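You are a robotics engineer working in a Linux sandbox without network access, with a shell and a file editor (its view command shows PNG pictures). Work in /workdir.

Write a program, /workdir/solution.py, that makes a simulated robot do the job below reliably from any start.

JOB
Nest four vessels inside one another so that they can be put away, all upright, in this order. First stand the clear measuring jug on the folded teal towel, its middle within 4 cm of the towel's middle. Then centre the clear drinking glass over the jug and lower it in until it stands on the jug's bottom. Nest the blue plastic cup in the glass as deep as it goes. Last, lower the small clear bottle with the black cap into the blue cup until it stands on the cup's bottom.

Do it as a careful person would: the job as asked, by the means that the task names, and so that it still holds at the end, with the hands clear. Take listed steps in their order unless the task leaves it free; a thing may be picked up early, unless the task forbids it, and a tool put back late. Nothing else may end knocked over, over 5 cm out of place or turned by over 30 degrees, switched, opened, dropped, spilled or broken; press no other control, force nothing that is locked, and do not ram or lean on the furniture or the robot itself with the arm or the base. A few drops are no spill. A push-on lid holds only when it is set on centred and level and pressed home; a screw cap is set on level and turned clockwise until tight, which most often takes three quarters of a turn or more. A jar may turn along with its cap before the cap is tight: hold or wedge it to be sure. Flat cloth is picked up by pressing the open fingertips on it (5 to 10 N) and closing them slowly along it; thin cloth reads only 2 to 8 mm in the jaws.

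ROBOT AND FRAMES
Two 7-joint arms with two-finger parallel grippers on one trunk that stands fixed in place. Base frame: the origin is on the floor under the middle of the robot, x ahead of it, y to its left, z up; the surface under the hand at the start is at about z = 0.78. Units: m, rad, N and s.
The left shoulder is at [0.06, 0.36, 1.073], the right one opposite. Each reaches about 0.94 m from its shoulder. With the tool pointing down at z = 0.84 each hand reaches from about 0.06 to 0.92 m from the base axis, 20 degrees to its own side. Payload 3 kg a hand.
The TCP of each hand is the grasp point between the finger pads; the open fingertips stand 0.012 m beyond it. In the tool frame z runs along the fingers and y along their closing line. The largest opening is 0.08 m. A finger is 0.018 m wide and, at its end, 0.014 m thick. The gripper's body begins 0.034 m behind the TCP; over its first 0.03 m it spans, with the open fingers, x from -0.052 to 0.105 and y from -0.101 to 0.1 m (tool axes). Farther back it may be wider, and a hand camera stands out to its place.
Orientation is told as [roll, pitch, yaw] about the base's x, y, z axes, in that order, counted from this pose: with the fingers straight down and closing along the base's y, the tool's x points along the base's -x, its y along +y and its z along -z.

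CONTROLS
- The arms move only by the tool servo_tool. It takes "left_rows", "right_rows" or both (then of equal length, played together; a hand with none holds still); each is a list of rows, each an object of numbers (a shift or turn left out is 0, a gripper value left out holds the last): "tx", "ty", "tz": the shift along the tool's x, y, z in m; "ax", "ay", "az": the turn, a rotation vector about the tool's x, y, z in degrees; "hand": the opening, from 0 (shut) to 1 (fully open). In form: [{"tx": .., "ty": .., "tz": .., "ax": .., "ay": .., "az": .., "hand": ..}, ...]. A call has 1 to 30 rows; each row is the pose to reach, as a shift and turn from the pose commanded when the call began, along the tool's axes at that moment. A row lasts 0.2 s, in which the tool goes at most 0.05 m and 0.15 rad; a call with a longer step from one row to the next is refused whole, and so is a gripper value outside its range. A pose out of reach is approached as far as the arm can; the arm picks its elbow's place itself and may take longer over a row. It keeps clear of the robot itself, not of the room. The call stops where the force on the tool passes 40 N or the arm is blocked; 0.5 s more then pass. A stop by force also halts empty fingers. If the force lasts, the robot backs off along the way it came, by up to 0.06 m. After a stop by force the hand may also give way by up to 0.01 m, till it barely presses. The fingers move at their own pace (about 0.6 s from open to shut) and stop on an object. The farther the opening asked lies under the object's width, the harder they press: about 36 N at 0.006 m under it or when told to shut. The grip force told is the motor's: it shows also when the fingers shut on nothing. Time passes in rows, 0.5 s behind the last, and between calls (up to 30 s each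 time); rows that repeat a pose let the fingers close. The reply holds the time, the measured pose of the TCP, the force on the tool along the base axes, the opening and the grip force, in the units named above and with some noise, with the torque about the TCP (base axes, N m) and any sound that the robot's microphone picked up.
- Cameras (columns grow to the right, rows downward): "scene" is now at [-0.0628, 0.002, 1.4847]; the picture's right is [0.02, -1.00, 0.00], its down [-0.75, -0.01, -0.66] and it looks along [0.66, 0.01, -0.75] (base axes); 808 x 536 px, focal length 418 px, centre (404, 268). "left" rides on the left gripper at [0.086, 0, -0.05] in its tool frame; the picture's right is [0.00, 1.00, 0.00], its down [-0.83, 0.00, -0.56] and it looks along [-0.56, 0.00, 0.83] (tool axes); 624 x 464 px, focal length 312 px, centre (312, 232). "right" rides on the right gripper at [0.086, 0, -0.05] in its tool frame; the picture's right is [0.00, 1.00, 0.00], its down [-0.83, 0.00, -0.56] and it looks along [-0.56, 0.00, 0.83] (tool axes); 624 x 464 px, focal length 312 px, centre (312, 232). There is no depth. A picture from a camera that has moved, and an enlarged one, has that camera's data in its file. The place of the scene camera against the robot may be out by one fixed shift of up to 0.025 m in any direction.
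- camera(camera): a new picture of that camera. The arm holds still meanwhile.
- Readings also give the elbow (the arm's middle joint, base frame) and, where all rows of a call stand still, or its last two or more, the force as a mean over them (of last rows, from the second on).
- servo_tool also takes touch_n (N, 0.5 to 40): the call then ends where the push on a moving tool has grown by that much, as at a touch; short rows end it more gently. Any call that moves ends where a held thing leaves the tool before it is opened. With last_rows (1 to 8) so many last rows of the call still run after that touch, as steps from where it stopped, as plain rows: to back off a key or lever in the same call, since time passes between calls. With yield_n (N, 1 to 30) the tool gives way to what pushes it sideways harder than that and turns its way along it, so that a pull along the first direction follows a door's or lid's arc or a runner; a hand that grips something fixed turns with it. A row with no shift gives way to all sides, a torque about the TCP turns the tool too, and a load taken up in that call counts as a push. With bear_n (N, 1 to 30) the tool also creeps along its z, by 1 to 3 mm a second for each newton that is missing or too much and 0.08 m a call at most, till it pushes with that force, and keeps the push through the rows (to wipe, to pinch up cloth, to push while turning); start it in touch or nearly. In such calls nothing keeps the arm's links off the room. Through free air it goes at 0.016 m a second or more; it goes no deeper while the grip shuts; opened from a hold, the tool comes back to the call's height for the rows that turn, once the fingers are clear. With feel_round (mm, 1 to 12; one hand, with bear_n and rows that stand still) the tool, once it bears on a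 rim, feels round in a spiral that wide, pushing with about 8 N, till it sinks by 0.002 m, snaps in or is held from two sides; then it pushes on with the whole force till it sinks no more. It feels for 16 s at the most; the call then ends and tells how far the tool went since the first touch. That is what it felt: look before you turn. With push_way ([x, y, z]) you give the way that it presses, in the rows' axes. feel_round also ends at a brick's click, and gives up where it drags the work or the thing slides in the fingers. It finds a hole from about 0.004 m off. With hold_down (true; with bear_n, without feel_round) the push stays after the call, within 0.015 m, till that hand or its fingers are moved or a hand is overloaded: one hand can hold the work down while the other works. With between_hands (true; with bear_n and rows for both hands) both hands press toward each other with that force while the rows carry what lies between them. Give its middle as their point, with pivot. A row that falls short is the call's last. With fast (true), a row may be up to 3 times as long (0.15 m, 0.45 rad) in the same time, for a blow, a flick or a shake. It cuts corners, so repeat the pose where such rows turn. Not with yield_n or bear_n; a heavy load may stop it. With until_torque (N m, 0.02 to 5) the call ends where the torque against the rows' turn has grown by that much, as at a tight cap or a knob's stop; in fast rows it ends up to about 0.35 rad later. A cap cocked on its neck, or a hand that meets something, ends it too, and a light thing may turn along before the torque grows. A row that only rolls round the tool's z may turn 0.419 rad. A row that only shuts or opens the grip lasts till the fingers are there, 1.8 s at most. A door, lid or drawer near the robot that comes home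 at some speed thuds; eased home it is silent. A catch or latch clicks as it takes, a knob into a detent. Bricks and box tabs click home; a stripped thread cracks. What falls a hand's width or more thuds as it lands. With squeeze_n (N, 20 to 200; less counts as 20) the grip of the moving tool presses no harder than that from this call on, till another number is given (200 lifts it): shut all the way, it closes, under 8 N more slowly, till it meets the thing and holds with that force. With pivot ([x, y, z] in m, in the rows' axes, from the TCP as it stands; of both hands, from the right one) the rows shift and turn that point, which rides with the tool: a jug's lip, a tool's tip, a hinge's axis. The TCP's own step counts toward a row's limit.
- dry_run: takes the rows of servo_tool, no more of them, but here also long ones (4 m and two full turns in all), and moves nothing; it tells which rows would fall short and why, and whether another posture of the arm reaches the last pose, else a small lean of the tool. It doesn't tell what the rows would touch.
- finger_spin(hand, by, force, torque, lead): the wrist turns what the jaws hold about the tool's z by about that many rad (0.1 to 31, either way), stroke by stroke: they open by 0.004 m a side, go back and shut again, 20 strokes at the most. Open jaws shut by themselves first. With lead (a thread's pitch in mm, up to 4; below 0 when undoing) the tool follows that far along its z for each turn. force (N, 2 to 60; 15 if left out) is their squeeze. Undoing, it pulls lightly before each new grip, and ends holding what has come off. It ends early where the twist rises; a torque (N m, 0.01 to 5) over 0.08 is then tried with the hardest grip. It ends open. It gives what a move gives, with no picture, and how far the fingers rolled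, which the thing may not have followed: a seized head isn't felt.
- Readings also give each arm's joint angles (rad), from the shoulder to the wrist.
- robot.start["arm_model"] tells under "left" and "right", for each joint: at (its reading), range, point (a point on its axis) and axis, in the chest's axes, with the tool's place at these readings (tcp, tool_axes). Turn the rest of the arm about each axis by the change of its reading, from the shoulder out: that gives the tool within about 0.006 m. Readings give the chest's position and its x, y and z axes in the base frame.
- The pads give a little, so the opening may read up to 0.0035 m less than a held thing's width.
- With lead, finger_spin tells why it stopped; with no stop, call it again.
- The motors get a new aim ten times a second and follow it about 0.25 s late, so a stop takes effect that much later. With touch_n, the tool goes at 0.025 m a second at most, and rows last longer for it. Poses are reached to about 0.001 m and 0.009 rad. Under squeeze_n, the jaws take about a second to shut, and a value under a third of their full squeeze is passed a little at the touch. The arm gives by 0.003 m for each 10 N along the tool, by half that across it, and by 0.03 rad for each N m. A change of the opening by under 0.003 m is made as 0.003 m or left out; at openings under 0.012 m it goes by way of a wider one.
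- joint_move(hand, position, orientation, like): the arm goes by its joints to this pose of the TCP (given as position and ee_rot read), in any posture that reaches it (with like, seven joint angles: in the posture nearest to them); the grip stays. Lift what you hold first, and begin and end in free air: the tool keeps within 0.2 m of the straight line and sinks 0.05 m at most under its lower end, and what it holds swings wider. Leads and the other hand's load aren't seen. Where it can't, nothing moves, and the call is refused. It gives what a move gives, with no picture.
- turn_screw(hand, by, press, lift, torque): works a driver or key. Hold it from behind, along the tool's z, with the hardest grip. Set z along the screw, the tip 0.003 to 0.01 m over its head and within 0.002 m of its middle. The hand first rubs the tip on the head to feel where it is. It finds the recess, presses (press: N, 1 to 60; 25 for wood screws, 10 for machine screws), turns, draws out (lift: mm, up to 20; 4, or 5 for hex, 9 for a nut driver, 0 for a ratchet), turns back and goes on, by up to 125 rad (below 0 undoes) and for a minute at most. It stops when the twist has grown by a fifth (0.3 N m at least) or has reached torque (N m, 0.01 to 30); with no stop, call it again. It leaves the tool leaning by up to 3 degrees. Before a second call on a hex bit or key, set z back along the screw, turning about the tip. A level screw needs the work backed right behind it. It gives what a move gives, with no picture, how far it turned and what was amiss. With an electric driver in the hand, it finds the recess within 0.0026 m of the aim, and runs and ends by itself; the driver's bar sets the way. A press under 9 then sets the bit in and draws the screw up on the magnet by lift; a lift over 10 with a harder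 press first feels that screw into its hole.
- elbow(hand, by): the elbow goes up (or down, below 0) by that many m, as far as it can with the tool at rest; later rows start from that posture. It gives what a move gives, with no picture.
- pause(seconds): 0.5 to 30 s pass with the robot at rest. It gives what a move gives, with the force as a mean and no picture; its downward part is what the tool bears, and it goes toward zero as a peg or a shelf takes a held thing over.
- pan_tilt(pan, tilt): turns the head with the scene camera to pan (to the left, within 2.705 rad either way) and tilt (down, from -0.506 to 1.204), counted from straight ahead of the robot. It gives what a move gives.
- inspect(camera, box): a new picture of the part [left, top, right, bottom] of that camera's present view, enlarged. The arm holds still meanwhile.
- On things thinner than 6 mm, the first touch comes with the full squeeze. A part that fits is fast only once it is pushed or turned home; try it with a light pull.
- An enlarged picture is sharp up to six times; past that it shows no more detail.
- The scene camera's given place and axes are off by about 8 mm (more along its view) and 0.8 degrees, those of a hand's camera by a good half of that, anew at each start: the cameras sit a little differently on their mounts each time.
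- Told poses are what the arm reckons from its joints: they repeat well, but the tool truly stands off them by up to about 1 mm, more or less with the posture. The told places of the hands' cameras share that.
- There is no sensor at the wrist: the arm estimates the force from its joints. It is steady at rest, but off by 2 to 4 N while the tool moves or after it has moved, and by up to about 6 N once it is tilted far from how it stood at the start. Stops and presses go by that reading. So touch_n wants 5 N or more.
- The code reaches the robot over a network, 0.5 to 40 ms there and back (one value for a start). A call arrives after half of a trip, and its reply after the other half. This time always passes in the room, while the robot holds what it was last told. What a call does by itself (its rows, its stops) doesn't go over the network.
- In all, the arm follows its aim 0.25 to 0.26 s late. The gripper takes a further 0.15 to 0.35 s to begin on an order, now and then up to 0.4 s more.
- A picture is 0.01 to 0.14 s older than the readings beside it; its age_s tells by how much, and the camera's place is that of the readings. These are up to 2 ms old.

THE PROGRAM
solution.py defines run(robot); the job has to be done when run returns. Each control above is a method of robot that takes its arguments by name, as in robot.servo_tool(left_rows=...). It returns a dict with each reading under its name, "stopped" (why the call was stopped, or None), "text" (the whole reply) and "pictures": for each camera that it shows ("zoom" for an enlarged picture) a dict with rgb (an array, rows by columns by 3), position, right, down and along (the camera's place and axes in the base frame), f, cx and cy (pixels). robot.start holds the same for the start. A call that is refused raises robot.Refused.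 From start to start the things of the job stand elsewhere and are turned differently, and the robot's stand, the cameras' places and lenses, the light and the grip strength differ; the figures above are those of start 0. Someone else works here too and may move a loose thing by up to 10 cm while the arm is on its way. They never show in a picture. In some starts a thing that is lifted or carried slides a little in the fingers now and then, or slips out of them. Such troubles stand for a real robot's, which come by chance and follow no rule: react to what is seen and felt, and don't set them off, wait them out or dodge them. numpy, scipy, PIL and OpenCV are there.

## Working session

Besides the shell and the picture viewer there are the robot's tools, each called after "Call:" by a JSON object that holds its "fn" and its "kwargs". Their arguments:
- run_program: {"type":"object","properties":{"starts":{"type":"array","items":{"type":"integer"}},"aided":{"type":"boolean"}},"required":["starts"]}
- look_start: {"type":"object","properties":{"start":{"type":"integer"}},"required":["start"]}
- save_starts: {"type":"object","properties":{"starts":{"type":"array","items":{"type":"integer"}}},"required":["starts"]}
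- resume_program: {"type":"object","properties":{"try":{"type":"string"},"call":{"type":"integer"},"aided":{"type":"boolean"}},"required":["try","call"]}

Start 0 reads:
t: 0.0
left_position: [0.5058, 0.1633, 1.2027]
left_ee_rot: [0.0, 0.002, 0.0]
left_contact_force: [0.0, 0.0, 0.0]
left_wrist_torque: [0.0, 0.0, 0.0]
left_width: 0.0801
left_finger_force: 0.1
left_joint angles: [0.271, -0.236, 0.129, 1.99, 0.031, 1.388, 0.391]
left_elbow: [0.0629, 0.3479, 1.3991]
right_position: [0.5226, -0.3252, 1.2375]
right_ee_rot: [0.0, 0.0, 0.0]
right_contact_force: [0.0, 0.0, 0.0]
right_wrist_torque: [0.0, 0.0, 0.0]
right_width: 0.0801
right_finger_force: 0.0
right_joint angles: [-0.017, -0.3, 0.079, 1.965, 0.023, 1.475, 0.054]
right_elbow: [0.0449, -0.353, 1.399]
chest position: [-0.0001, -0.0001, 1.0731]
chest axes: [[1.0, 0.0, 0.0], [0.0, 1.0, 0.0], [0.0, 0.0, 1.0]]
head pan, tilt: [0.019, 0.855]
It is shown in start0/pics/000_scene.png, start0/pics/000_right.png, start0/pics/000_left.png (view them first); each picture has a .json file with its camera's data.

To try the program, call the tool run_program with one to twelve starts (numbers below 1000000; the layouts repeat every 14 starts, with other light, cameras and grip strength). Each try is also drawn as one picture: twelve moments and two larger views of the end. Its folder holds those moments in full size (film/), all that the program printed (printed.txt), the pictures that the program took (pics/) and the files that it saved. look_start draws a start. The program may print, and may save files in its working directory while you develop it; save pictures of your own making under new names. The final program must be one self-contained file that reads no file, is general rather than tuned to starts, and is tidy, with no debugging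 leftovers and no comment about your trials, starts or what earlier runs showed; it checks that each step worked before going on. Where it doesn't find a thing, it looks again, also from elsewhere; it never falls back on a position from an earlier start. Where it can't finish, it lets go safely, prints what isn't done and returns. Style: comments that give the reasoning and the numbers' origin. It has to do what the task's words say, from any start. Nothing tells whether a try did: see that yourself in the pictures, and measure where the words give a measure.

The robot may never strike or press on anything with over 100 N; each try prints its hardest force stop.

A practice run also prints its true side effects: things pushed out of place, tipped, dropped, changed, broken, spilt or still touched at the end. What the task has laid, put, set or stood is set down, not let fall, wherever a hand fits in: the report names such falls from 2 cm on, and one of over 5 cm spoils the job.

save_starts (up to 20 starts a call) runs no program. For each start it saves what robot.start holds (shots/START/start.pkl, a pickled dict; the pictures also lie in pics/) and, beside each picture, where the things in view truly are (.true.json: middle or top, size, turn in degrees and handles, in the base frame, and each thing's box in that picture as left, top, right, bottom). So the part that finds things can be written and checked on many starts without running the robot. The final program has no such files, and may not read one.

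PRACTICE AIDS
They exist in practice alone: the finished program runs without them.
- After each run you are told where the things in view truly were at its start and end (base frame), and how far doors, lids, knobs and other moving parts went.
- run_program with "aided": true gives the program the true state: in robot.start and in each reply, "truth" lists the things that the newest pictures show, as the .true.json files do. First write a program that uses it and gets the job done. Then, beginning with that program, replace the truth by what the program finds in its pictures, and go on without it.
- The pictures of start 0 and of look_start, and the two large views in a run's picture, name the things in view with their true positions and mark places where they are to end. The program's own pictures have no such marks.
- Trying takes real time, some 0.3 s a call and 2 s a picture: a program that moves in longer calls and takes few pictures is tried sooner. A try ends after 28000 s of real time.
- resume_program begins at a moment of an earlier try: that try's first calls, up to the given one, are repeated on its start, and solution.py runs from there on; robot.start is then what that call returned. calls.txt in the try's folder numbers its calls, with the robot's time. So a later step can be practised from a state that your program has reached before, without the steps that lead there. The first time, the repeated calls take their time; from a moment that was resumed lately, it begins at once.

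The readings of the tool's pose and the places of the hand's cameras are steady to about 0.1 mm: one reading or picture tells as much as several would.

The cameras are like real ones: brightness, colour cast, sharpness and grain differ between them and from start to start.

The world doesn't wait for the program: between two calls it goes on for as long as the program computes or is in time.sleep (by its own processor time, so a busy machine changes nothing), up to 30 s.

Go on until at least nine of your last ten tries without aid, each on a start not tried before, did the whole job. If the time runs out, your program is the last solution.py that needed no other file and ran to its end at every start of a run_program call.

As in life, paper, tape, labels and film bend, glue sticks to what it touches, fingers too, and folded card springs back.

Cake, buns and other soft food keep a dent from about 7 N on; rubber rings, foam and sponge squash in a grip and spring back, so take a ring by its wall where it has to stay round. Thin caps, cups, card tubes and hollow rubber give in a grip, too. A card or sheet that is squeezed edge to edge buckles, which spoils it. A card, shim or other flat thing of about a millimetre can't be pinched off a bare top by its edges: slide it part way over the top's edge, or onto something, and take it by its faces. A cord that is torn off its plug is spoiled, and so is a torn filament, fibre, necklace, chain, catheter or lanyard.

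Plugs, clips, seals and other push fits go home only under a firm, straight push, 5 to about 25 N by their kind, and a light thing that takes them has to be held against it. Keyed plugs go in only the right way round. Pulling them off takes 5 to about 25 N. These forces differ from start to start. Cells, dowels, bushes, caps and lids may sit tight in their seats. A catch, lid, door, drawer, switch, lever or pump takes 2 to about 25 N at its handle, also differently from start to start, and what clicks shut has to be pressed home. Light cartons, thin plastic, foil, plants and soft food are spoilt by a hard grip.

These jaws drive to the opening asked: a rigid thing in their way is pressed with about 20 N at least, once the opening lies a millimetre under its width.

```bash
cd /workdir; ls -laR . | head -50; cat start0/pics/*.json; nproc; free -g; python3 -c "import sys, numpy, scipy, cv2; print(sys.version, numpy.__version__, scipy.__version__, cv2.__version__)"; pip list 2>/dev/null
```

```text
.:
total 16
drwxr-xr-x  4 agent agent 4096 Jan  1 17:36 .
drwxr-xr-x 22 root  root  4096 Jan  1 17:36 ..
drwxr-xr-x  2 agent agent 4096 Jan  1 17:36 pics
drwxr-xr-x  3 agent agent 4096 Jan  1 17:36 start0

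./pics:
total 8
drwxr-xr-x 2 agent agent 4096 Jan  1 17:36 .
drwxr-xr-x 4 agent agent 4096 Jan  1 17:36 ..

./start0:
total 12
drwxr-xr-x 3 agent agent 4096 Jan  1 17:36 .
drwxr-xr-x 4 agent agent 4096 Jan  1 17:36 ..
drwxr-xr-x 2 agent agent 4096 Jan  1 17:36 pics

./start0/pics:
total 1444
drwxr-xr-x 2 agent agent   4096 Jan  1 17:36 .
drwxr-xr-x 3 agent agent   4096 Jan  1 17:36 ..
-rw-r--r-- 1 agent agent    193 Jan  1  1970 000_left.json
-rw-r--r-- 1 agent agent 442961 Jan  1  1970 000_left.png
-rw-r--r-- 1 agent agent    198 Jan  1  1970 000_right.json
-rw-r--r-- 1 agent agent 387928 Jan  1  1970 000_right.png
-rw-r--r-- 1 agent agent    198 Jan  1  1970 000_scene.json
-rw-r--r-- 1 agent agent 621019 Jan  1  1970 000_scene.png
{"position": [0.4187, 0.1634, 1.2527], "right": [-0.001, 1.0, 0.0003], "down": [0.8279, 0.0007, 0.5609], "along": [0.5609, 0.0008, -0.8279], "f": 312.4, "cx": 312.0, "cy": 232.0, "age_s": 0.02}{"position": [0.4362, -0.3258, 1.2879], "right": [-0.0005, 1.0, -0.0005], "down": [0.8266, 0.0007, 0.5628], "along": [0.5628, -0.0001, -0.8266], "f": 312.4, "cx": 312.0, "cy": 232.0, "age_s": 0.051}{"position": [-0.0628, 0.002, 1.4847], "right": [0.0196, -0.9998, 0.0], "down": [-0.7541, -0.0148, -0.6565], "along": [0.6564, 0.0129, -0.7543], "f": 418.4, "cx": 404.0, "cy": 268.0, "age_s": 0.022}2
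               total        used        free      shared  buff/cache   available
Mem:               3           0           3           0           0           3
Swap:              0           0           0
3.13.15 (main, Aug  5 2026, 12:25:43) [GCC 15.3.0] 2.3.5 1.16.1 4.12.0
```

View /workdir/start0/pics/000_scene.png

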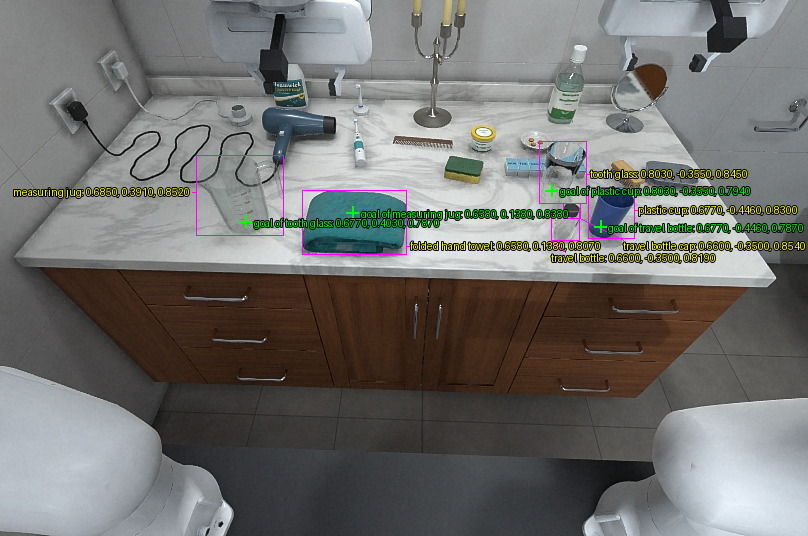

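View /workdir/start0/pics/000_left.png

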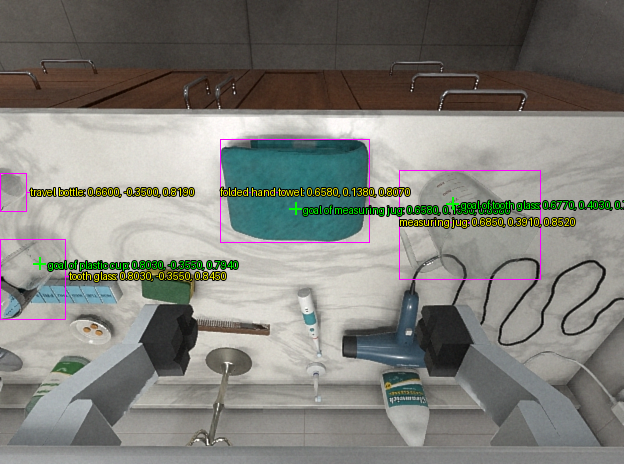

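View /workdir/start0/pics/000_right.png

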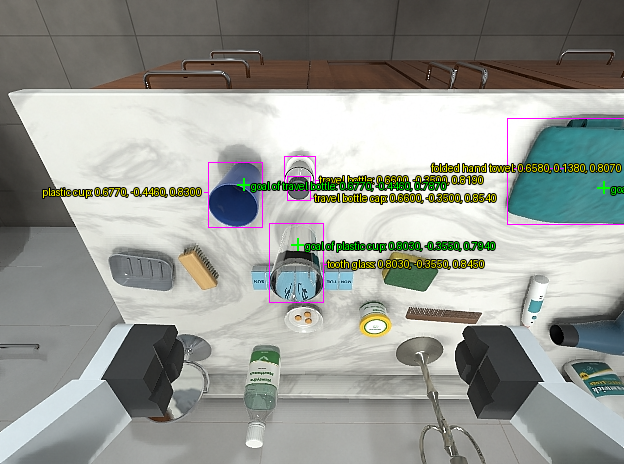

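Call:
{"fn": "save_starts", "kwargs": {"starts": [0,1,2,3,4,5,6,7,8,9,10,11,12,13]}}

```text
shots/0: start.pkl, pics/000_scene.true.json, pics/000_right.true.json, pics/000_left.true.json
shots/1: start.pkl, pics/000_scene.true.json, pics/000_right.true.json, pics/000_left.true.json
shots/2: start.pkl, pics/000_scene.true.json, pics/000_right.true.json, pics/000_left.true.json
shots/3: start.pkl, pics/000_scene.true.json, pics/000_right.true.json, pics/000_left.true.json
shots/4: start.pkl, pics/000_scene.true.json, pics/000_right.true.json, pics/000_left.true.json
shots/5: start.pkl, pics/000_scene.true.json, pics/000_right.true.json, pics/000_left.true.json
shots/6: start.pkl, pics/000_scene.true.json, pics/000_right.true.json, pics/000_left.true.json
shots/7: start.pkl, pics/000_scene.true.json, pics/000_right.true.json, pics/000_left.true.json
shots/8: start.pkl, pics/000_scene.true.json, pics/000_right.true.json, pics/000_left.true.json
shots/9: start.pkl, pics/000_scene.true.json, pics/000_right.true.json, pics/000_left.true.json
shots/10: start.pkl, pics/000_scene.true.json, pics/000_right.true.json, pics/000_left.true.json
shots/11: start.pkl, pics/000_scene.true.json, pics/000_right.true.json, pics/000_left.true.json
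shots/12: start.pkl, pics/000_scene.true.json, pics/000_right.true.json, pics/000_left.true.json
shots/13: start.pkl, pics/000_scene.true.json, pics/000_right.true.json, pics/000_left.true.json
```

```bash
cd /workdir; ls shots/0 shots/0/pics; cat shots/0/pics/000_scene.true.json; echo; python3 -c "
import pickle
s=pickle.load(open('shots/0/start.pkl','rb'))
for k,v in s.items():
    if k=='pictures':
        for c,p in v.items(): print(c,{a:(b if a!='rgb' else b.shape) for a,b in p.items()})
    else: print(k,repr(v))
"
```

```text
shots/0:
pics
start.pkl

shots/0/pics:
000_left.json
000_left.png
000_left.true.json
000_right.json
000_right.png
000_right.true.json
000_scene.json
000_scene.png
000_scene.true.json
{"time_s": 0.0, "things": [{"name": "measuring jug", "centre": [0.685, 0.391, 0.852], "size": [0.173, 0.12, 0.145], "yaw": -56.0, "tilt": 0, "foot_top_z": [0.78, 0.925], "handles": [[0.73, 0.324, 0.86]], "box": [196, 155, 283, 235]}, {"name": "folded hand towel", "centre": [0.658, 0.138, 0.807], "size": [0.238, 0.176, 0.055], "yaw": -89.0, "tilt": 0, "foot_top_z": [0.77, 0.843], "box": [302, 190, 406, 254]}, {"name": "tooth glass", "centre": [0.803, -0.355, 0.845], "size": [0.088, 0.086, 0.13], "yaw": 21.0, "tilt": 0, "foot_top_z": [0.78, 0.91], "box": [539, 141, 586, 203]}, {"name": "plastic cup", "centre": [0.677, -0.446, 0.83], "size": [0.074, 0.072, 0.1], "yaw": 33.0, "tilt": 0, "foot_top_z": [0.78, 0.88], "box": [588, 187, 634, 238]}, {"name": "travel bottle", "centre": [0.66, -0.35, 0.819], "size": [0.048, 0.048, 0.078], "yaw": -180.0, "tilt": 0, "foot_top_z": [0.78, 0.858], "box": [551, 211, 579, 240]}, {"name": "travel bottle cap", "centre": [0.66, -0.35, 0.854], "size": [0.033, 0.033, 0.015], "yaw": 180.0, "tilt": 0, "foot_top_z": [0.846, 0.861], "box":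 [563, 203, 580, 218]}]}
stopped None
text 't: 0.0\nleft_position: [0.5058, 0.1633, 1.2027]\nleft_ee_rot: [0.0, 0.002, 0.0]\nleft_contact_force: [0.0, 0.0, 0.0]\nleft_wrist_torque: [0.0, 0.0, 0.0]\nleft_width: 0.0801\nleft_finger_force: 0.1\nleft_joint angles: [0.271, -0.236, 0.129, 1.99, 0.031, 1.388, 0.391]\nleft_elbow: [0.0629, 0.3479, 1.3991]\nright_position: [0.5226, -0.3252, 1.2375]\nright_ee_rot: [0.0, 0.0, 0.0]\nright_contact_force: [0.0, 0.0, 0.0]\nright_wrist_torque: [0.0, 0.0, 0.0]\nright_width: 0.0801\nright_finger_force: 0.0\nright_joint angles: [-0.017, -0.3, 0.079, 1.965, 0.023, 1.475, 0.054]\nright_elbow: [0.0449, -0.353, 1.399]\nchest position: [-0.0001, -0.0001, 1.0731]\nchest axes: [[1.0, 0.0, 0.0], [0.0, 1.0, 0.0], [0.0, 0.0, 1.0]]\nhead pan, tilt: [0.019, 0.855]'
t 0.0
left_position [0.5058, 0.1633, 1.2027]
left_ee_rot [0.0, 0.002, 0.0]
left_contact_force [0.0, 0.0, 0.0]
left_wrist_torque [0.0, 0.0, 0.0]
left_width 0.0801
left_finger_force 0.1
left_joint angles [0.271, -0.236, 0.129, 1.99, 0.031, 1.388, 0.391]
left_elbow [0.0629, 0.3479, 1.3991]
right_position [0.5226, -0.3252, 1.2375]
right_ee_rot [0.0, 0.0, 0.0]
right_contact_force [0.0, 0.0, 0.0]
right_wrist_torque [0.0, 0.0, 0.0]
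right_width 0.0801
right_finger_force 0.0
right_joint angles [-0.017, -0.3, 0.079, 1.965, 0.023, 1.475, 0.054]
right_elbow [0.0449, -0.353, 1.399]
chest position [-0.0001, -0.0001, 1.0731]
chest axes [[1.0, 0.0, 0.0], [0.0, 1.0, 0.0], [0.0, 0.0, 1.0]]
head pan, tilt [0.019, 0.855]
scene {'position': array([-0.0628,  0.002 ,  1.4847]), 'right': array([ 0.0196, -0.9998,  0.    ]), 'down': array([-0.7541, -0.0148, -0.6565]), 'along': array([ 0.6564,  0.0129, -0.7543]), 'f': 418.4, 'cx': 404.0, 'cy': 268.0, 'age_s': 0.022, 'rgb': (536, 808, 3)}
right {'position': array([ 0.4362, -0.3258,  1.2879]), 'right': array([-5.e-04,  1.e+00, -5.e-04]), 'down': array([8.266e-01, 7.000e-04, 5.628e-01]), 'along': array([ 5.628e-01, -1.000e-04, -8.266e-01]), 'f': 312.4, 'cx': 312.0, 'cy': 232.0, 'age_s': 0.051, 'rgb': (464, 624, 3)}
left {'position': array([0.4187, 0.1634, 1.2527]), 'right': array([-1.e-03,  1.e+00,  3.e-04]), 'down': array([8.279e-01, 7.000e-04, 5.609e-01]), 'along': array([ 5.609e-01,  8.000e-04, -8.279e-01]), 'f': 312.4, 'cx': 312.0, 'cy': 232.0, 'age_s': 0.02, 'rgb': (464, 624, 3)}
arm_model {'left': {'at': [0.27053, -0.23614, 0.12846, 1.98985, 0.03072, 1.38823, 0.39008], 'range': [[-2.86234, 2.86234], [-1.72788, 1.72788], [-2.86234, 2.86234], [0.10472, 3.03687], [-2.86234, 2.86234], [-0.57596, 3.12414], [-3.64774, 2.07694]], 'point': [[0.06, 0.36, 0.0], [0.06, 0.36, 0.0], [-0.0112, 0.3798, 0.3072], [0.0626, 0.3483, 0.3264], [0.4248, 0.1967, 0.3369], [0.4248, 0.1967, 0.3369], [0.5059, 0.1633, 0.2297]], 'axis': [[0.0, 0.0, -1.0], [0.2673, 0.9636, 0.0], [0.2254, -0.0625, -0.9723], [0.3852, 0.9224, 0.03], [-0.9092, 0.3737, 0.1838], [0.3801, 0.9249, -0.0003], [0.0021, -0.0006, 1.0]], 'slides': [False, False, False, False, False, False, False], 'tcp': [0.5057, 0.1634, 0.1297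], 'tool_axes': [[-1.0, -0.0002, 0.0021], [-0.0002, 1.0, 0.0006], [-0.0021, 0.0006, -1.0]]}, 'right': {'at': [-0.01833, -0.30055, 0.07837, 1.96594, 0.02321, 1.47515, 0.0548], 'range': [[-2.86234, 2.86234], [-1.72788, 1.72788], [-2.86234, 2.86234], [0.10472, 3.03687], [-2.86234, 2.86234], [-0.57596, 3.12414], [-3.64774, 2.07694]], 'point': [[0.06, -0.36, 0.0], [0.06, -0.36, 0.0], [-0.0335, -0.3583, 0.3018], [0.0452, -0.3533, 0.3262], [0.4346, -0.3302, 0.3717], [0.4346, -0.3302, 0.3717], [0.5225, -0.3254, 0.2647]], 'axis': [[0.0, 0.0, 1.0], [0.0183, 0.9998, 0.0], [-0.2959, 0.0054, 0.9552], [-0.0565, 0.9981, -0.0231], [0.994, 0.054, -0.0953], [-0.0543, 0.9985, 0.0], [0.0002, 0.0, -1.0]], 'slides': [False, False, False, False, False, False, False], 'tcp': [0.5225, -0.3254, 0.1647], 'tool_axes': [[-1.0, 0.0005, -0.0002], [0.0005, 1.0, 0.0], [0.0002, 0.0, -1.0]]}}
```

```bash
cd /workdir; mkdir -p dev; python3 -c "
import pickle,numpy as np,cv2
ims=[]
for i in range(14):
    s=pickle.load(open(f'shots/{i}/start.pkl','rb'))
    im=s['pictures']['scene']['rgb'][:,:,::-1].copy()
    print(i,im.shape,s['left_position'],s['right_position'],s['pictures']['scene']['position'],s['pictures']['scene']['f'],s['pictures']['left']['f'])
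    cv2.putText(im,str(i),(10,30),0,1,(0,0,255),2)
    ims.append(im)
for k in range(0,14,4):
    g=ims[k:k+4]
    while len(g)<4: g.append(np.zeros_like(ims[0]))
    cv2.imwrite(f'dev/m{k}.png',np.vstack([np.hstack(g[:2]),np.hstack(g[2:])]))
"
```

```text
0 (536, 808, 3) [0.5058, 0.1633, 1.2027] [0.5226, -0.3252, 1.2375] [-0.0628  0.002   1.4847] 418.4 312.4
1 (536, 808, 3) [0.5015, 0.1194, 1.218] [0.4716, -0.3288, 1.2231] [-0.0554  0.0182  1.4979] 358.9 312.4
2 (536, 808, 3) [0.5517, 0.1391, 1.143] [0.6096, -0.3128, 1.1522] [-0.0594  0.0057  1.4896] 415.2 312.4
3 (536, 808, 3) [0.5235, 0.2053, 1.2153] [0.5773, -0.3168, 1.2007] [-0.0489 -0.0125  1.5085] 376.0 312.4
4 (536, 808, 3) [0.6307, 0.1552, 1.1502] [0.5202, -0.3864, 1.1732] [-0.0532 -0.0125  1.5003] 389.5 312.4
5 (536, 808, 3) [0.4752, 0.0975, 1.2286] [0.5503, -0.3805, 1.193] [-0.0572  0.0054  1.4926] 399.6 312.4
6 (536, 808, 3) [0.6048, 0.2102, 1.1525] [0.4322, -0.3048, 1.1588] [-0.052  -0.0104  1.502 ] 389.5 312.4
7 (536, 808, 3) [0.6272, 0.1822, 1.1684] [0.5847, -0.358, 1.1688] [-5.2400e-02 -5.0000e-04  1.5004e+00] 303.2 312.4
8 (536, 808, 3) [0.5368, 0.1423, 1.2029] [0.5368, -0.3164, 1.1493] [-0.0563  0.0137  1.4953] 306.0 312.4
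9 (536, 808, 3) [0.65, 0.2246, 1.1827] [0.445, -0.2856, 1.1969] [-0.0528 -0.0023  1.4997] 382.5 312.4
10 (536, 808, 3) [0.5924, 0.203, 1.2124] [0.4212, -0.3118, 1.2083] [-0.0559 -0.0071  1.4949] 419.9 312.4
11 (536, 808, 3) [0.6285, 0.2222, 1.1887] [0.6037, -0.32, 1.2038] [-0.055   0.0023  1.4961] 363.0 312.4
12 (536, 808, 3) [0.5149, 0.1218, 1.1372] [0.4914, -0.3552, 1.1546] [-0.058  -0.0026  1.4915] 308.6 312.4
13 (536, 808, 3) [0.5028, 0.1416, 1.1613] [0.5422, -0.4198, 1.2054] [-5.100e-02  2.000e-04  1.503e+00] 306.1 312.4
```

View /workdir/dev/m0.png

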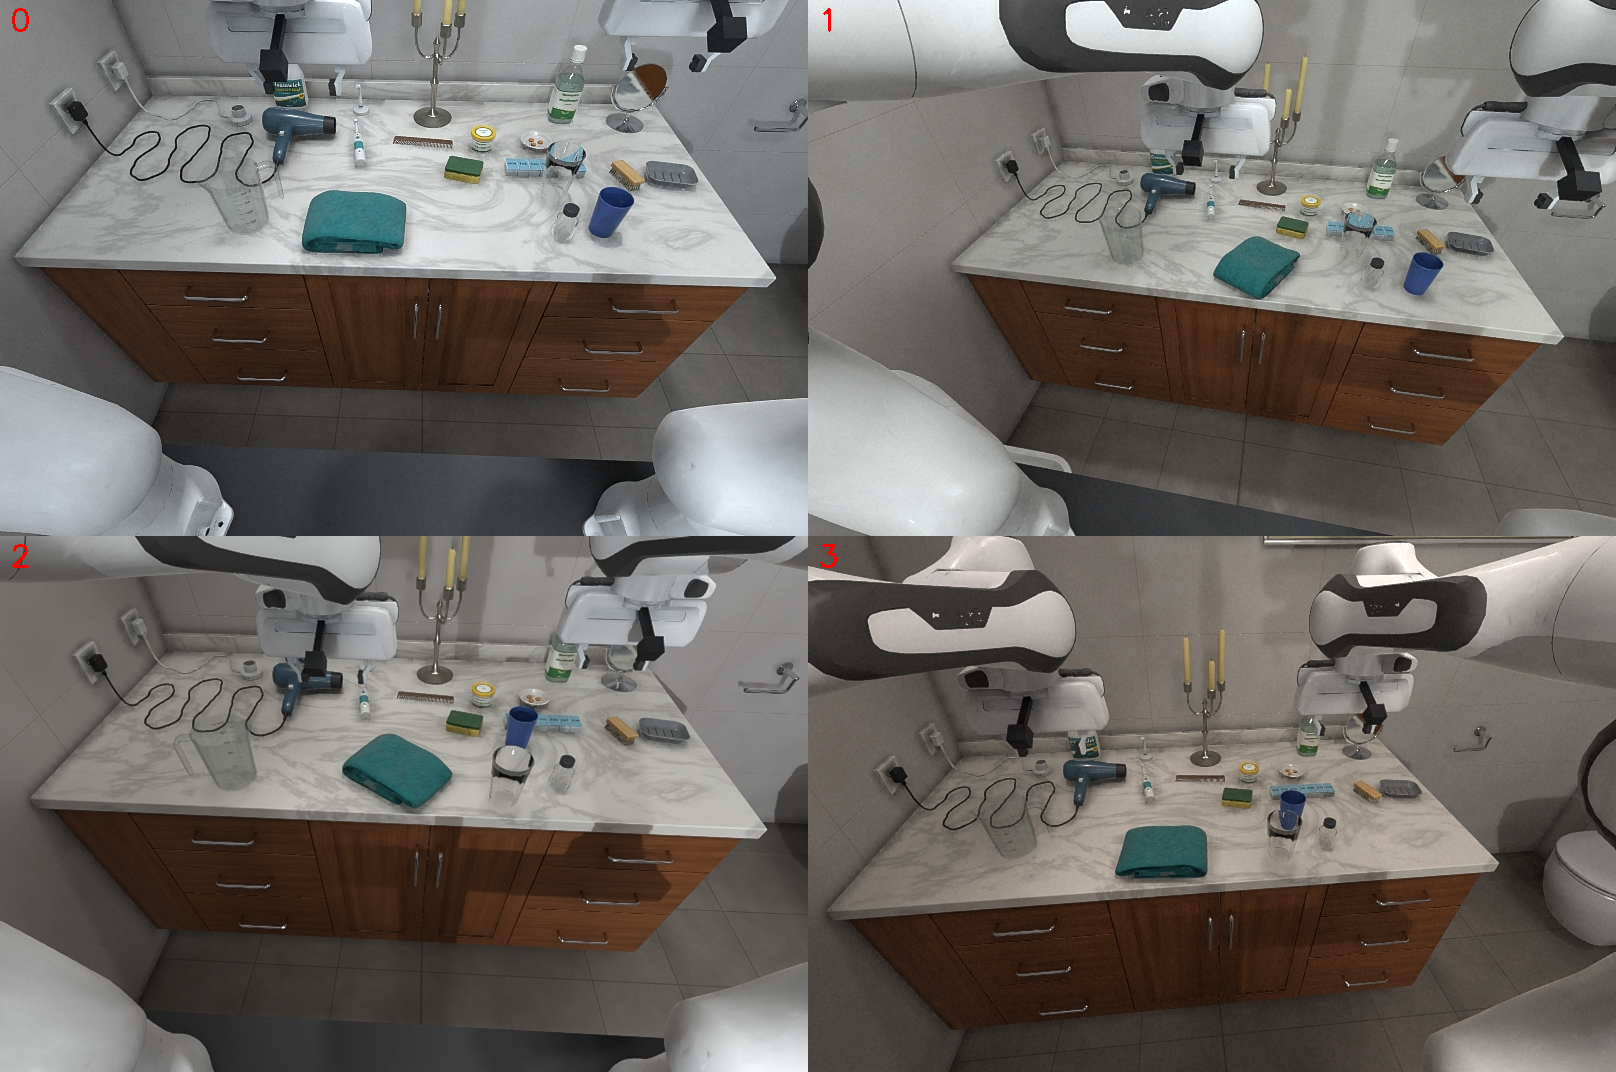

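View /workdir/dev/m4.png

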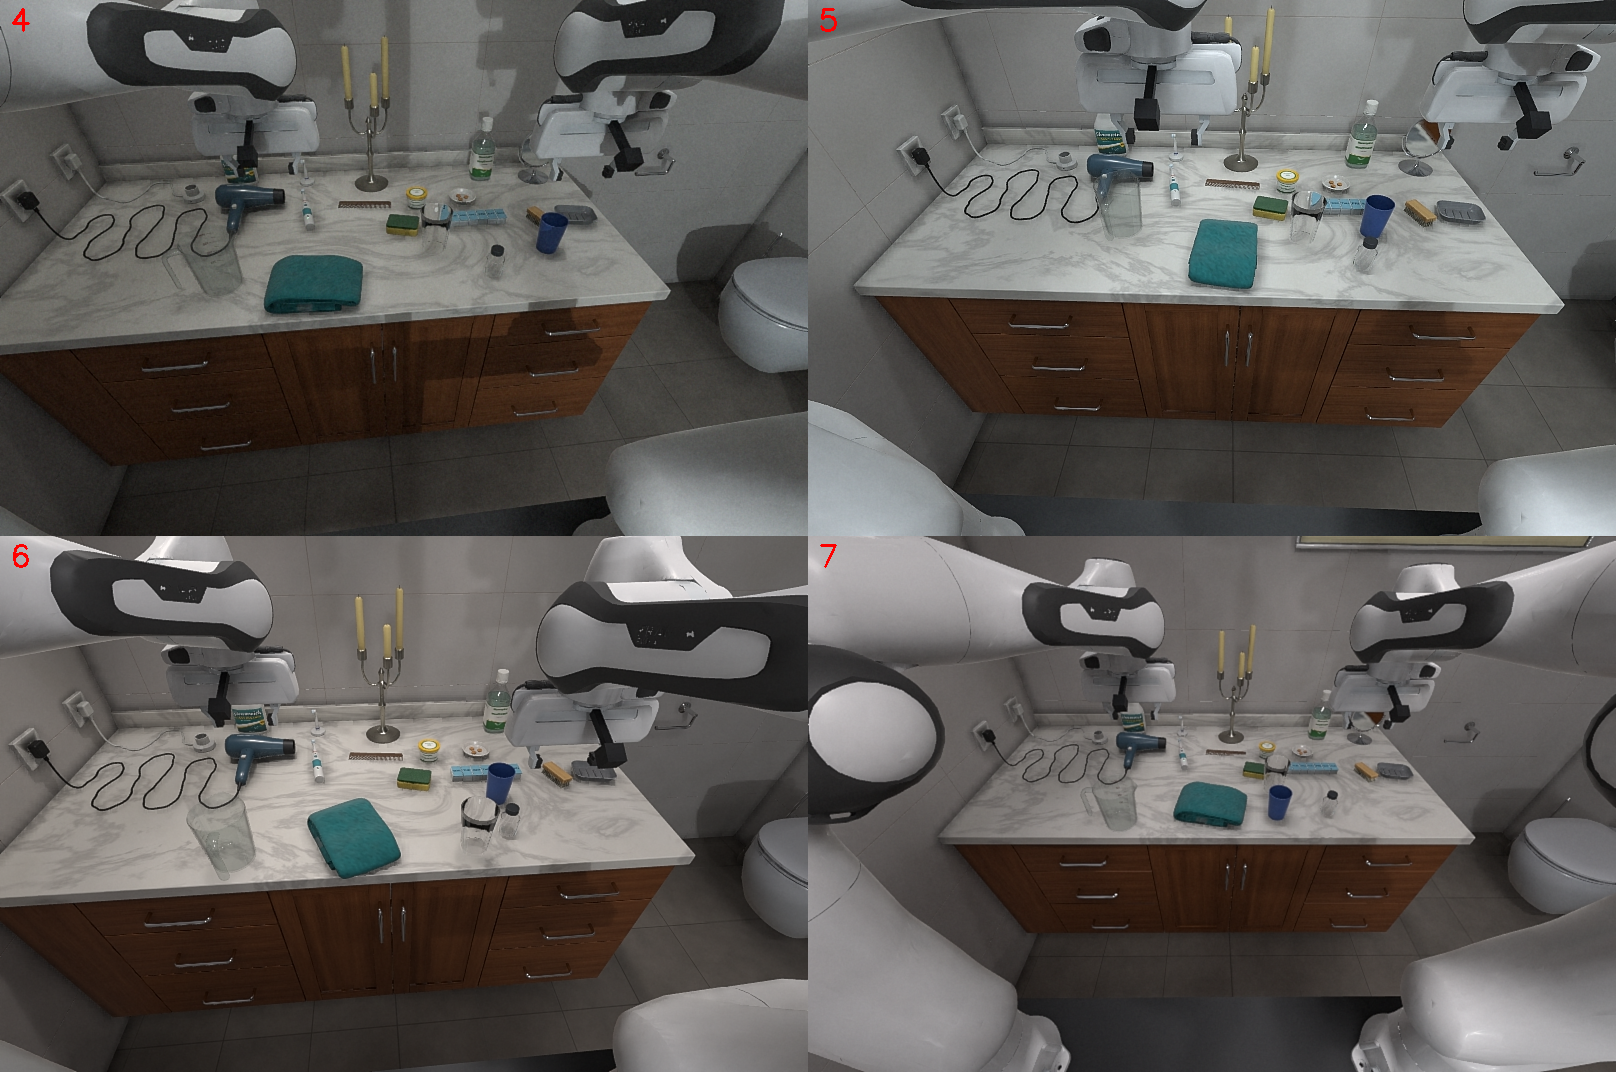

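View /workdir/dev/m8.png

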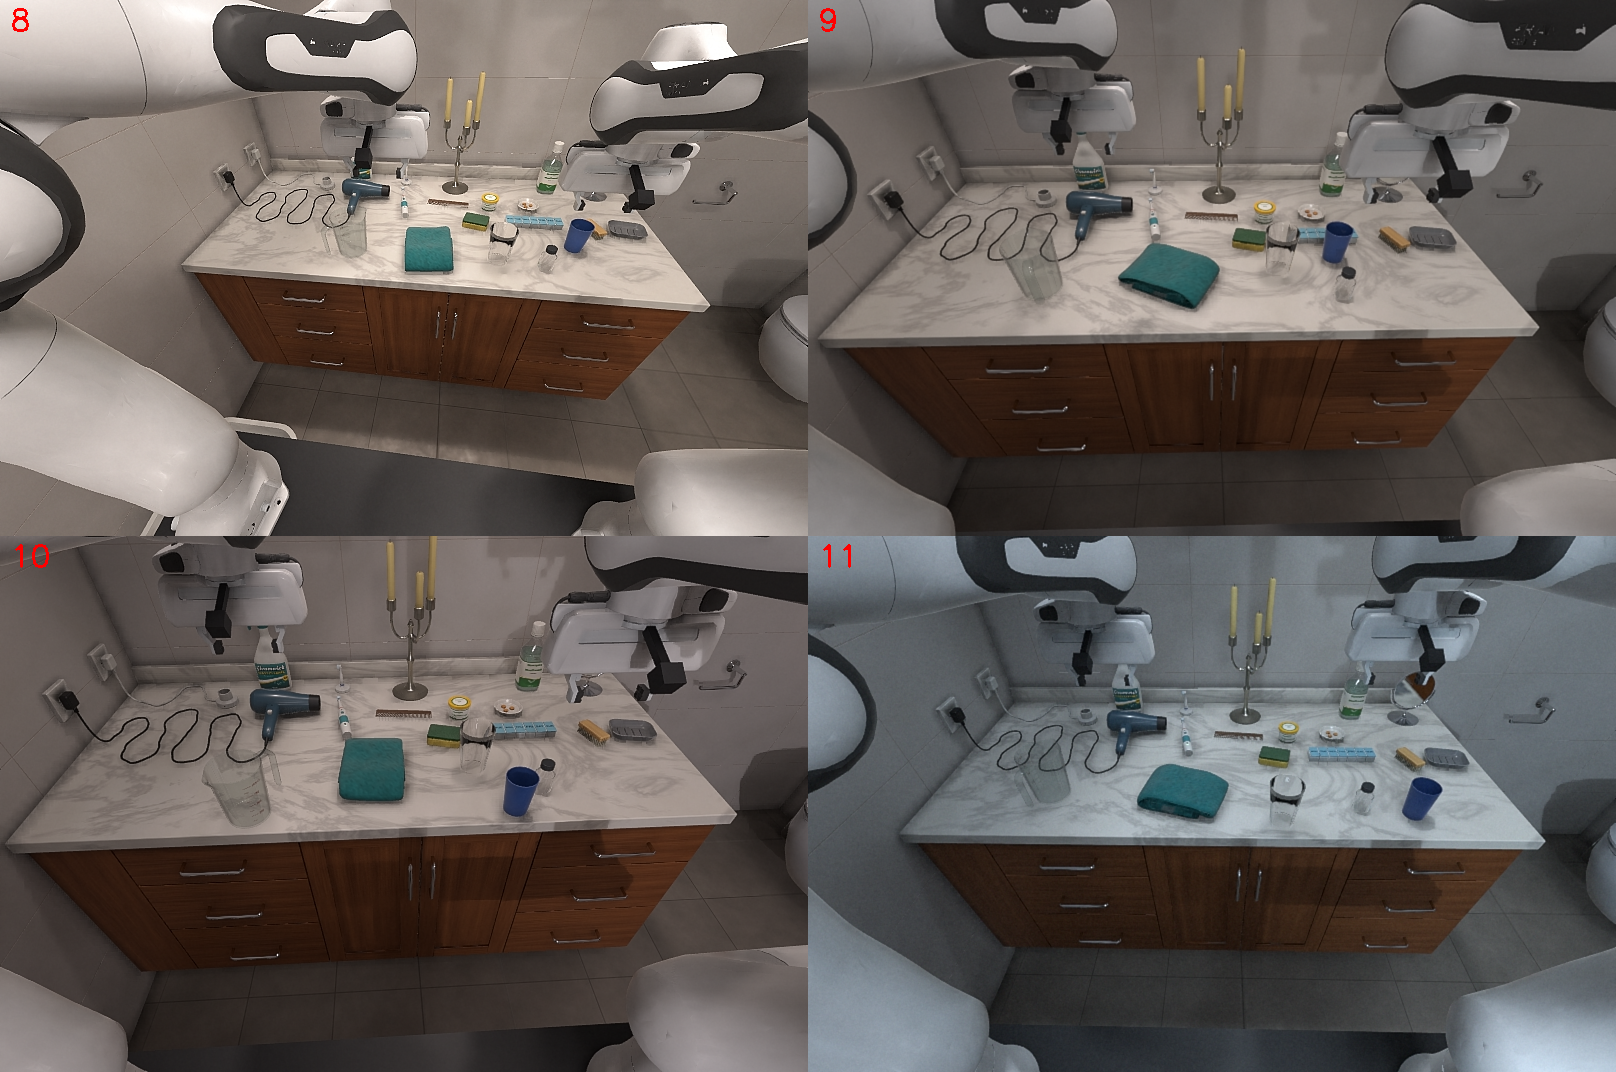

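```bash
cd /workdir; python3 -c "
import json
for i in range(14):
    d={}
    for c in ['scene','left','right']:
        for t in json.load(open(f'shots/{i}/pics/000_{c}.true.json'))['things']: d[t['name']]=t
    print(i)
    for n,t in d.items(): print('   ',n,t['centre'],t['size'],t['yaw'],t['foot_top_z'],t.get('handles',''))
"
```

```text
0
    measuring jug [0.685, 0.391, 0.852] [0.173, 0.12, 0.145] -56.0 [0.78, 0.925] [[0.73, 0.324, 0.86]]
    folded hand towel [0.658, 0.138, 0.807] [0.238, 0.176, 0.055] -89.0 [0.77, 0.843] 
    tooth glass [0.803, -0.355, 0.845] [0.088, 0.086, 0.13] 21.0 [0.78, 0.91] 
    plastic cup [0.677, -0.446, 0.83] [0.074, 0.072, 0.1] 33.0 [0.78, 0.88] 
    travel bottle [0.66, -0.35, 0.819] [0.048, 0.048, 0.078] -180.0 [0.78, 0.858] 
    travel bottle cap [0.66, -0.35, 0.854] [0.033, 0.033, 0.015] 180.0 [0.846, 0.861] 
1
    measuring jug [0.755, 0.417, 0.852] [0.173, 0.12, 0.145] -155.0 [0.78, 0.925] [[0.682, 0.382, 0.86]]
    folded hand towel [0.769, 0.016, 0.807] [0.238, 0.176, 0.055] -30.0 [0.77, 0.843] 
    tooth glass [0.882, -0.259, 0.845] [0.088, 0.086, 0.13] -38.0 [0.78, 0.91] 
    plastic cup [0.758, -0.419, 0.83] [0.074, 0.072, 0.1] 8.0 [0.78, 0.88] 
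    travel bottle [0.76, -0.3, 0.819] [0.048, 0.048, 0.078] -180.0 [0.78, 0.858] 
2
    measuring jug [0.685, 0.456, 0.852] [0.173, 0.12, 0.145] 107.0 [0.78, 0.925] [[0.662, 0.533, 0.86]]
    folded hand towel [0.718, 0.049, 0.807] [0.238, 0.176, 0.055] -124.0 [0.77, 0.843] 
    tooth glass [0.645, -0.205, 0.845] [0.088, 0.086, 0.13] -37.0 [0.78, 0.91] 
    plastic cup [0.859, -0.266, 0.83] [0.074, 0.072, 0.1] 86.0 [0.78, 0.88] 
    travel bottle [0.71, -0.35, 0.819] [0.048, 0.048, 0.078] 180.0 [0.78, 0.858] 
    travel bottle cap [0.71, -0.35, 0.854] [0.033, 0.033, 0.015] 180.0 [0.846, 0.861] 
3
    measuring jug [0.778, 0.449, 0.852] [0.173, 0.12, 0.145] -80.0 [0.78, 0.925] [[0.792, 0.37, 0.86]]
    folded hand towel [0.701, 0.055, 0.807] [0.238, 0.176, 0.055] 85.0 [0.77, 0.843] 
    tooth glass [0.667, -0.258, 0.845] [0.088, 0.086, 0.13] -9.0 [0.78, 0.91] 
    plastic cup [0.802, -0.32, 0.83] [0.074, 0.072, 0.1] -81.0 [0.78, 0.88] 
    travel bottle [0.71, -0.4, 0.819] [0.048, 0.048, 0.078] -180.0 [0.78, 0.858] 
    travel bottle cap [0.71, -0.4, 0.854] [0.033, 0.033, 0.015] 180.0 [0.846, 0.861] 
4
    measuring jug [0.732, 0.373, 0.852] [0.173, 0.12, 0.145] 113.0 [0.78, 0.925] [[0.701, 0.448, 0.86]]
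    folded hand towel [0.692, 0.12, 0.807] [0.238, 0.176, 0.055] -93.0 [0.77, 0.843] 
    tooth glass [0.822, -0.208, 0.845] [0.088, 0.086, 0.13] 97.0 [0.78, 0.91] 
    plastic cup [0.794, -0.533, 0.83] [0.074, 0.072, 0.1] -45.0 [0.78, 0.88] 
    travel bottle [0.71, -0.35, 0.819] [0.048, 0.048, 0.078] -180.0 [0.78, 0.858] 
    travel bottle cap [0.71, -0.35, 0.854] [0.033, 0.033, 0.015] 180.0 [0.846, 0.861] 
5
    measuring jug [0.827, 0.288, 0.852] [0.173, 0.12, 0.145] 170.0 [0.78, 0.925] [[0.747, 0.302, 0.86]]
    folded hand towel [0.73, 0.004, 0.807] [0.238, 0.176, 0.055] 175.0 [0.77, 0.843] 
    tooth glass [0.804, -0.206, 0.845] [0.088, 0.086, 0.13] 28.0 [0.78, 0.91] 
    plastic cup [0.846, -0.404, 0.83] [0.074, 0.072, 0.1] 179.0 [0.78, 0.88] 
    travel bottle [0.71, -0.35, 0.819] [0.048, 0.048, 0.078] -180.0 [0.78, 0.858] 
    travel bottle cap [0.71, -0.35, 0.854] [0.033, 0.033, 0.015] 180.0 [0.846, 0.861] 
6
    measuring jug [0.606, 0.33, 0.852] [0.173, 0.12, 0.145] -173.0 [0.78, 0.925] [[0.527, 0.321, 0.86]]
    folded hand towel [0.654, 0.051, 0.807] [0.238, 0.176, 0.055] -155.0 [0.77, 0.843] 
    tooth glass [0.607, -0.249, 0.845] [0.088, 0.086, 0.13] 110.0 [0.78, 0.91] 
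    plastic cup [0.791, -0.355, 0.83] [0.074, 0.072, 0.1] -11.0 [0.78, 0.88] 
    travel bottle [0.66, -0.35, 0.819] [0.048, 0.048, 0.078] -180.0 [0.78, 0.858] 
    travel bottle cap [0.66, -0.35, 0.854] [0.033, 0.033, 0.015] 180.0 [0.846, 0.861] 
7
    measuring jug [0.661, 0.305, 0.852] [0.173, 0.12, 0.145] 92.0 [0.78, 0.925] [[0.658, 0.385, 0.86]]
    folded hand towel [0.721, -0.003, 0.807] [0.238, 0.176, 0.055] -101.0 [0.77, 0.843] 
    tooth glass [0.819, -0.23, 0.845] [0.088, 0.086, 0.13] 79.0 [0.78, 0.91] 
    plastic cup [0.693, -0.223, 0.83] [0.074, 0.072, 0.1] -129.0 [0.78, 0.88] 
    travel bottle [0.71, -0.4, 0.819] [0.048, 0.048, 0.078] -180.0 [0.78, 0.858] 
    travel bottle cap [0.71, -0.4, 0.854] [0.033, 0.033, 0.015] 180.0 [0.846, 0.861] 
8
    measuring jug [0.771, 0.322, 0.852] [0.173, 0.12, 0.145] 136.0 [0.78, 0.925] [[0.713, 0.378, 0.86]]
    folded hand towel [0.803, 0.041, 0.807] [0.238, 0.176, 0.055] 5.0 [0.77, 0.843] 
    tooth glass [0.774, -0.195, 0.845] [0.088, 0.086, 0.13] -109.0 [0.78, 0.91] 
    plastic cup [0.87, -0.465, 0.83] [0.074, 0.072, 0.1] 92.0 [0.78, 0.88] 
    travel bottle [0.76, -0.35, 0.819] [0.048, 0.048, 0.078] -180.0 [0.78, 0.858] 
    travel bottle cap [0.76, -0.35, 0.854] [0.033, 0.033, 0.015] 180.0 [0.846, 0.861] 
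9
    measuring jug [0.687, 0.424, 0.852] [0.173, 0.12, 0.145] -161.0 [0.78, 0.925] [[0.611, 0.398, 0.86]]
    folded hand towel [0.733, 0.097, 0.807] [0.238, 0.176, 0.055] 63.0 [0.77, 0.843] 
    tooth glass [0.757, -0.197, 0.845] [0.088, 0.086, 0.13] 51.0 [0.78, 0.91] 
    plastic cup [0.811, -0.364, 0.83] [0.074, 0.072, 0.1] 46.0 [0.78, 0.88] 
    travel bottle [0.66, -0.35, 0.819] [0.048, 0.048, 0.078] -180.0 [0.78, 0.858] 
    travel bottle cap [0.66, -0.35, 0.854] [0.033, 0.033, 0.015] 180.0 [0.846, 0.861] 
10
    measuring jug [0.668, 0.31, 0.852] [0.173, 0.12, 0.145] -42.0 [0.78, 0.925] [[0.727, 0.256, 0.86]]
    folded hand towel [0.794, 0.028, 0.807] [0.238, 0.176, 0.055] 179.0 [0.77, 0.843] 
    tooth glass [0.794, -0.238, 0.845] [0.088, 0.086, 0.13] -34.0 [0.78, 0.91] 
    plastic cup [0.639, -0.315, 0.83] [0.074, 0.072, 0.1] -16.0 [0.78, 0.88] 
    travel bottle [0.71, -0.4, 0.819] [0.048, 0.048, 0.078] -180.0 [0.78, 0.858] 
11
    measuring jug [0.746, 0.492, 0.852] [0.173, 0.12, 0.145] 166.0 [0.78, 0.925] [[0.668, 0.512, 0.86]]
    folded hand towel [0.748, 0.102, 0.807] [0.238, 0.176, 0.055] -105.0 [0.77, 0.843] 
    tooth glass [0.65, -0.17, 0.845] [0.088, 0.086, 0.13] -145.0 [0.78, 0.91] 
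    plastic cup [0.687, -0.538, 0.83] [0.074, 0.072, 0.1] -47.0 [0.78, 0.88] 
    travel bottle [0.71, -0.4, 0.819] [0.048, 0.048, 0.078] -180.0 [0.78, 0.858] 
    travel bottle cap [0.71, -0.4, 0.854] [0.033, 0.033, 0.015] 180.0 [0.846, 0.861] 
12
    measuring jug [0.695, 0.366, 0.852] [0.173, 0.12, 0.145] -145.0 [0.78, 0.925] [[0.63, 0.32, 0.86]]
    folded hand towel [0.799, 0.08, 0.807] [0.238, 0.176, 0.055] 178.0 [0.77, 0.843] 
    tooth glass [0.65, -0.18, 0.845] [0.088, 0.086, 0.13] -11.0 [0.78, 0.91] 
    plastic cup [0.749, -0.452, 0.83] [0.074, 0.072, 0.1] 19.0 [0.78, 0.88] 
    travel bottle [0.71, -0.35, 0.819] [0.048, 0.048, 0.078] 180.0 [0.78, 0.858] 
    travel bottle cap [0.71, -0.35, 0.854] [0.033, 0.033, 0.015] 180.0 [0.846, 0.861] 
13
    measuring jug [0.784, 0.219, 0.852] [0.173, 0.12, 0.145] -91.0 [0.78, 0.925] [[0.783, 0.139, 0.86]]
    folded hand towel [0.769, -0.036, 0.807] [0.238, 0.176, 0.055] -85.0 [0.77, 0.843] 
    tooth glass [0.696, -0.283, 0.845] [0.088, 0.086, 0.13] -79.0 [0.78, 0.91] 
    plastic cup [0.83, -0.342, 0.83] [0.074, 0.072, 0.1] 29.0 [0.78, 0.88] 
    travel bottle [0.71, -0.4, 0.819] [0.048, 0.048, 0.078] -180.0 [0.78, 0.858] 
    travel bottle cap [0.71, -0.4, 0.854] [0.033, 0.033, 0.015] 180.0 [0.846, 0.861] 
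```

```bash
cd /workdir; cat > dev/lib0.py <<'EOF'
import numpy as np, pickle, cv2
from scipy.spatial.transform import Rotation as Rot
R0 = np.diag([-1.0, 1.0, -1.0])
def rot_of(rpy): return Rot.from_euler('xyz', rpy).as_matrix() @ R0
def pose(r, h): return np.array(r[h+'_position']), rot_of(r[h+'_ee_rot'])
def down(yaw=0, pitch=0, roll=0): return rot_of([roll,pitch,yaw])
class Bot:
    def __init__(s, robot):
        s.r=robot; s.last=robot.start; s.n=0; s.log=[]
        s.cmd={h:pose(robot.start,h) for h in('left','right')}
    def move(s,h,p,R=None,hand=None,step=0.04,astep=0.12,**kw):
        p0,R0_=s.cmd[h]
        if R is None: R=R0_
        p=np.array(p,float)
        rv=Rot.from_matrix(R0_.T@R).as_rotvec()
        n=max(1,int(np.ceil(max(np.linalg.norm(p-p0)/step,np.linalg.norm(rv)/astep))))
        poses=[(p0+(p-p0)*k/n,R0_@Rot.from_rotvec(rv*k/n).as_matrix()) for k in range(1,n+1)]
        for i in range(0,n,30):
            pc,Rc=s.cmd[h]; rows=[]
            for q,Q in poses[i:i+30]:
                t=Rc.T@(q-pc); a=np.degrees(Rot.from_matrix(Rc.T@Q).as_rotvec())
                row=dict(tx=t[0],ty=t[1],tz=t[2],ax=a[0],ay=a[1],az=a[2])
                if hand is not None: row['hand']=hand
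                rows.append({k:float(v) for k,v in row.items()})
            s.last=s.r.servo_tool(**{h+'_rows':rows},**kw)
            s.cmd[h]=(q,Q)
            if s.last['stopped']:
                print('STOP',s.last['stopped']); s.cmd[h]=pose(s.last,h); break
        pm,Rm=pose(s.last,h)
        print(h,'to',np.round(p,4),'at',pm,'rot',s.last[h+'_ee_rot'],'F',s.last[h+'_contact_force'],'w',s.last[h+'_width'],s.last[h+'_finger_force'],'t',s.last['t'],list(s.last.get('pictures',{})))
        if np.linalg.norm(pm-s.cmd[h][0])>0.01: s.cmd[h]=(pm,Rm); print('short')
        return s.last
    def grip(s,h,w,**kw):
        s.last=s.r.servo_tool(**{h+'_rows':[{'hand':w/0.08}]*2},**kw)
        print('grip',w,s.last[h+'_width'],s.last[h+'_finger_force'],s.last[h+'_contact_force'],s.last['stopped'])
        return s.last
    def save(s,name,r,cam):
        p=r['pictures'][cam]
        pickle.dump(dict(pic=p,truth=r.get('truth'),rd={k:v for k,v in r.items() if k not in('pictures','truth')}),open(name+'.pkl','wb'))
    def shot(s,name,cam):
        r=s.r.camera(camera=cam); s.save(name,r,cam); return r
    def zoom(s,name,cam,box):
        r=s.r.inspect(camera=cam,box=[int(b) for b in box]); s.save(name,r,'zoom'); return r
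def proj(pic,P):
    d=np.asarray(P,float)-pic['position']; z=d@pic['along']
    return np.stack([pic['cx']+pic['f']*(d@pic['right'])/z,pic['cy']+pic['f']*(d@pic['down'])/z],-1)
EOF
cat dev/lib0.py > solution.py; cat >> solution.py <<'EOF'
def run(robot):
    b=Bot(robot)
    print(robot.start['truth'])
    T={t['name']:t for t in (robot.start['truth']['things'] if isinstance(robot.start['truth'],dict) else robot.start['truth'])}
    sc=robot.start['pictures']['scene']
    for n in ['measuring jug','tooth glass','plastic cup','travel bottle','folded hand towel']:
        u,v=proj(sc,T[n]['centre']); w=75
        r=b.zoom('z_'+n.split()[-1],'scene',[u-w,v-w*2/3,u+w,v+w*2/3])
    print(r['text']); print({k:(v if k!='rgb' else v.shape) for k,v in r['pictures']['zoom'].items()})
    # fingers seen by the scene camera
    r=b.move('left',[0.45,0.12,1.1]); print(r['text'])
    u,v=proj(sc,[0.45,0.12,1.12]); w=90
    b.zoom('z_fing','scene',[u-w,v-w*2/3,u+w,v+w*2/3])
    # tool level, toward the other hand's camera
    b.move('right',[0.45,-0.2,1.15],down(np.pi/2))
    b.move('left',[0.45,0.1,1.0],down(np.pi/2))
    b.shot('r_fing','right')
    b.move('right',[0.45,-0.12,1.08],down(np.pi/2,-0.6))
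    b.shot('r_fing2','right')
    b.grip('left',0.04)
    b.shot('r_fing3','right')
    b.grip('left',0.0)
    b.shot('r_fing4','right')
EOF
```

```text
(no output)
```

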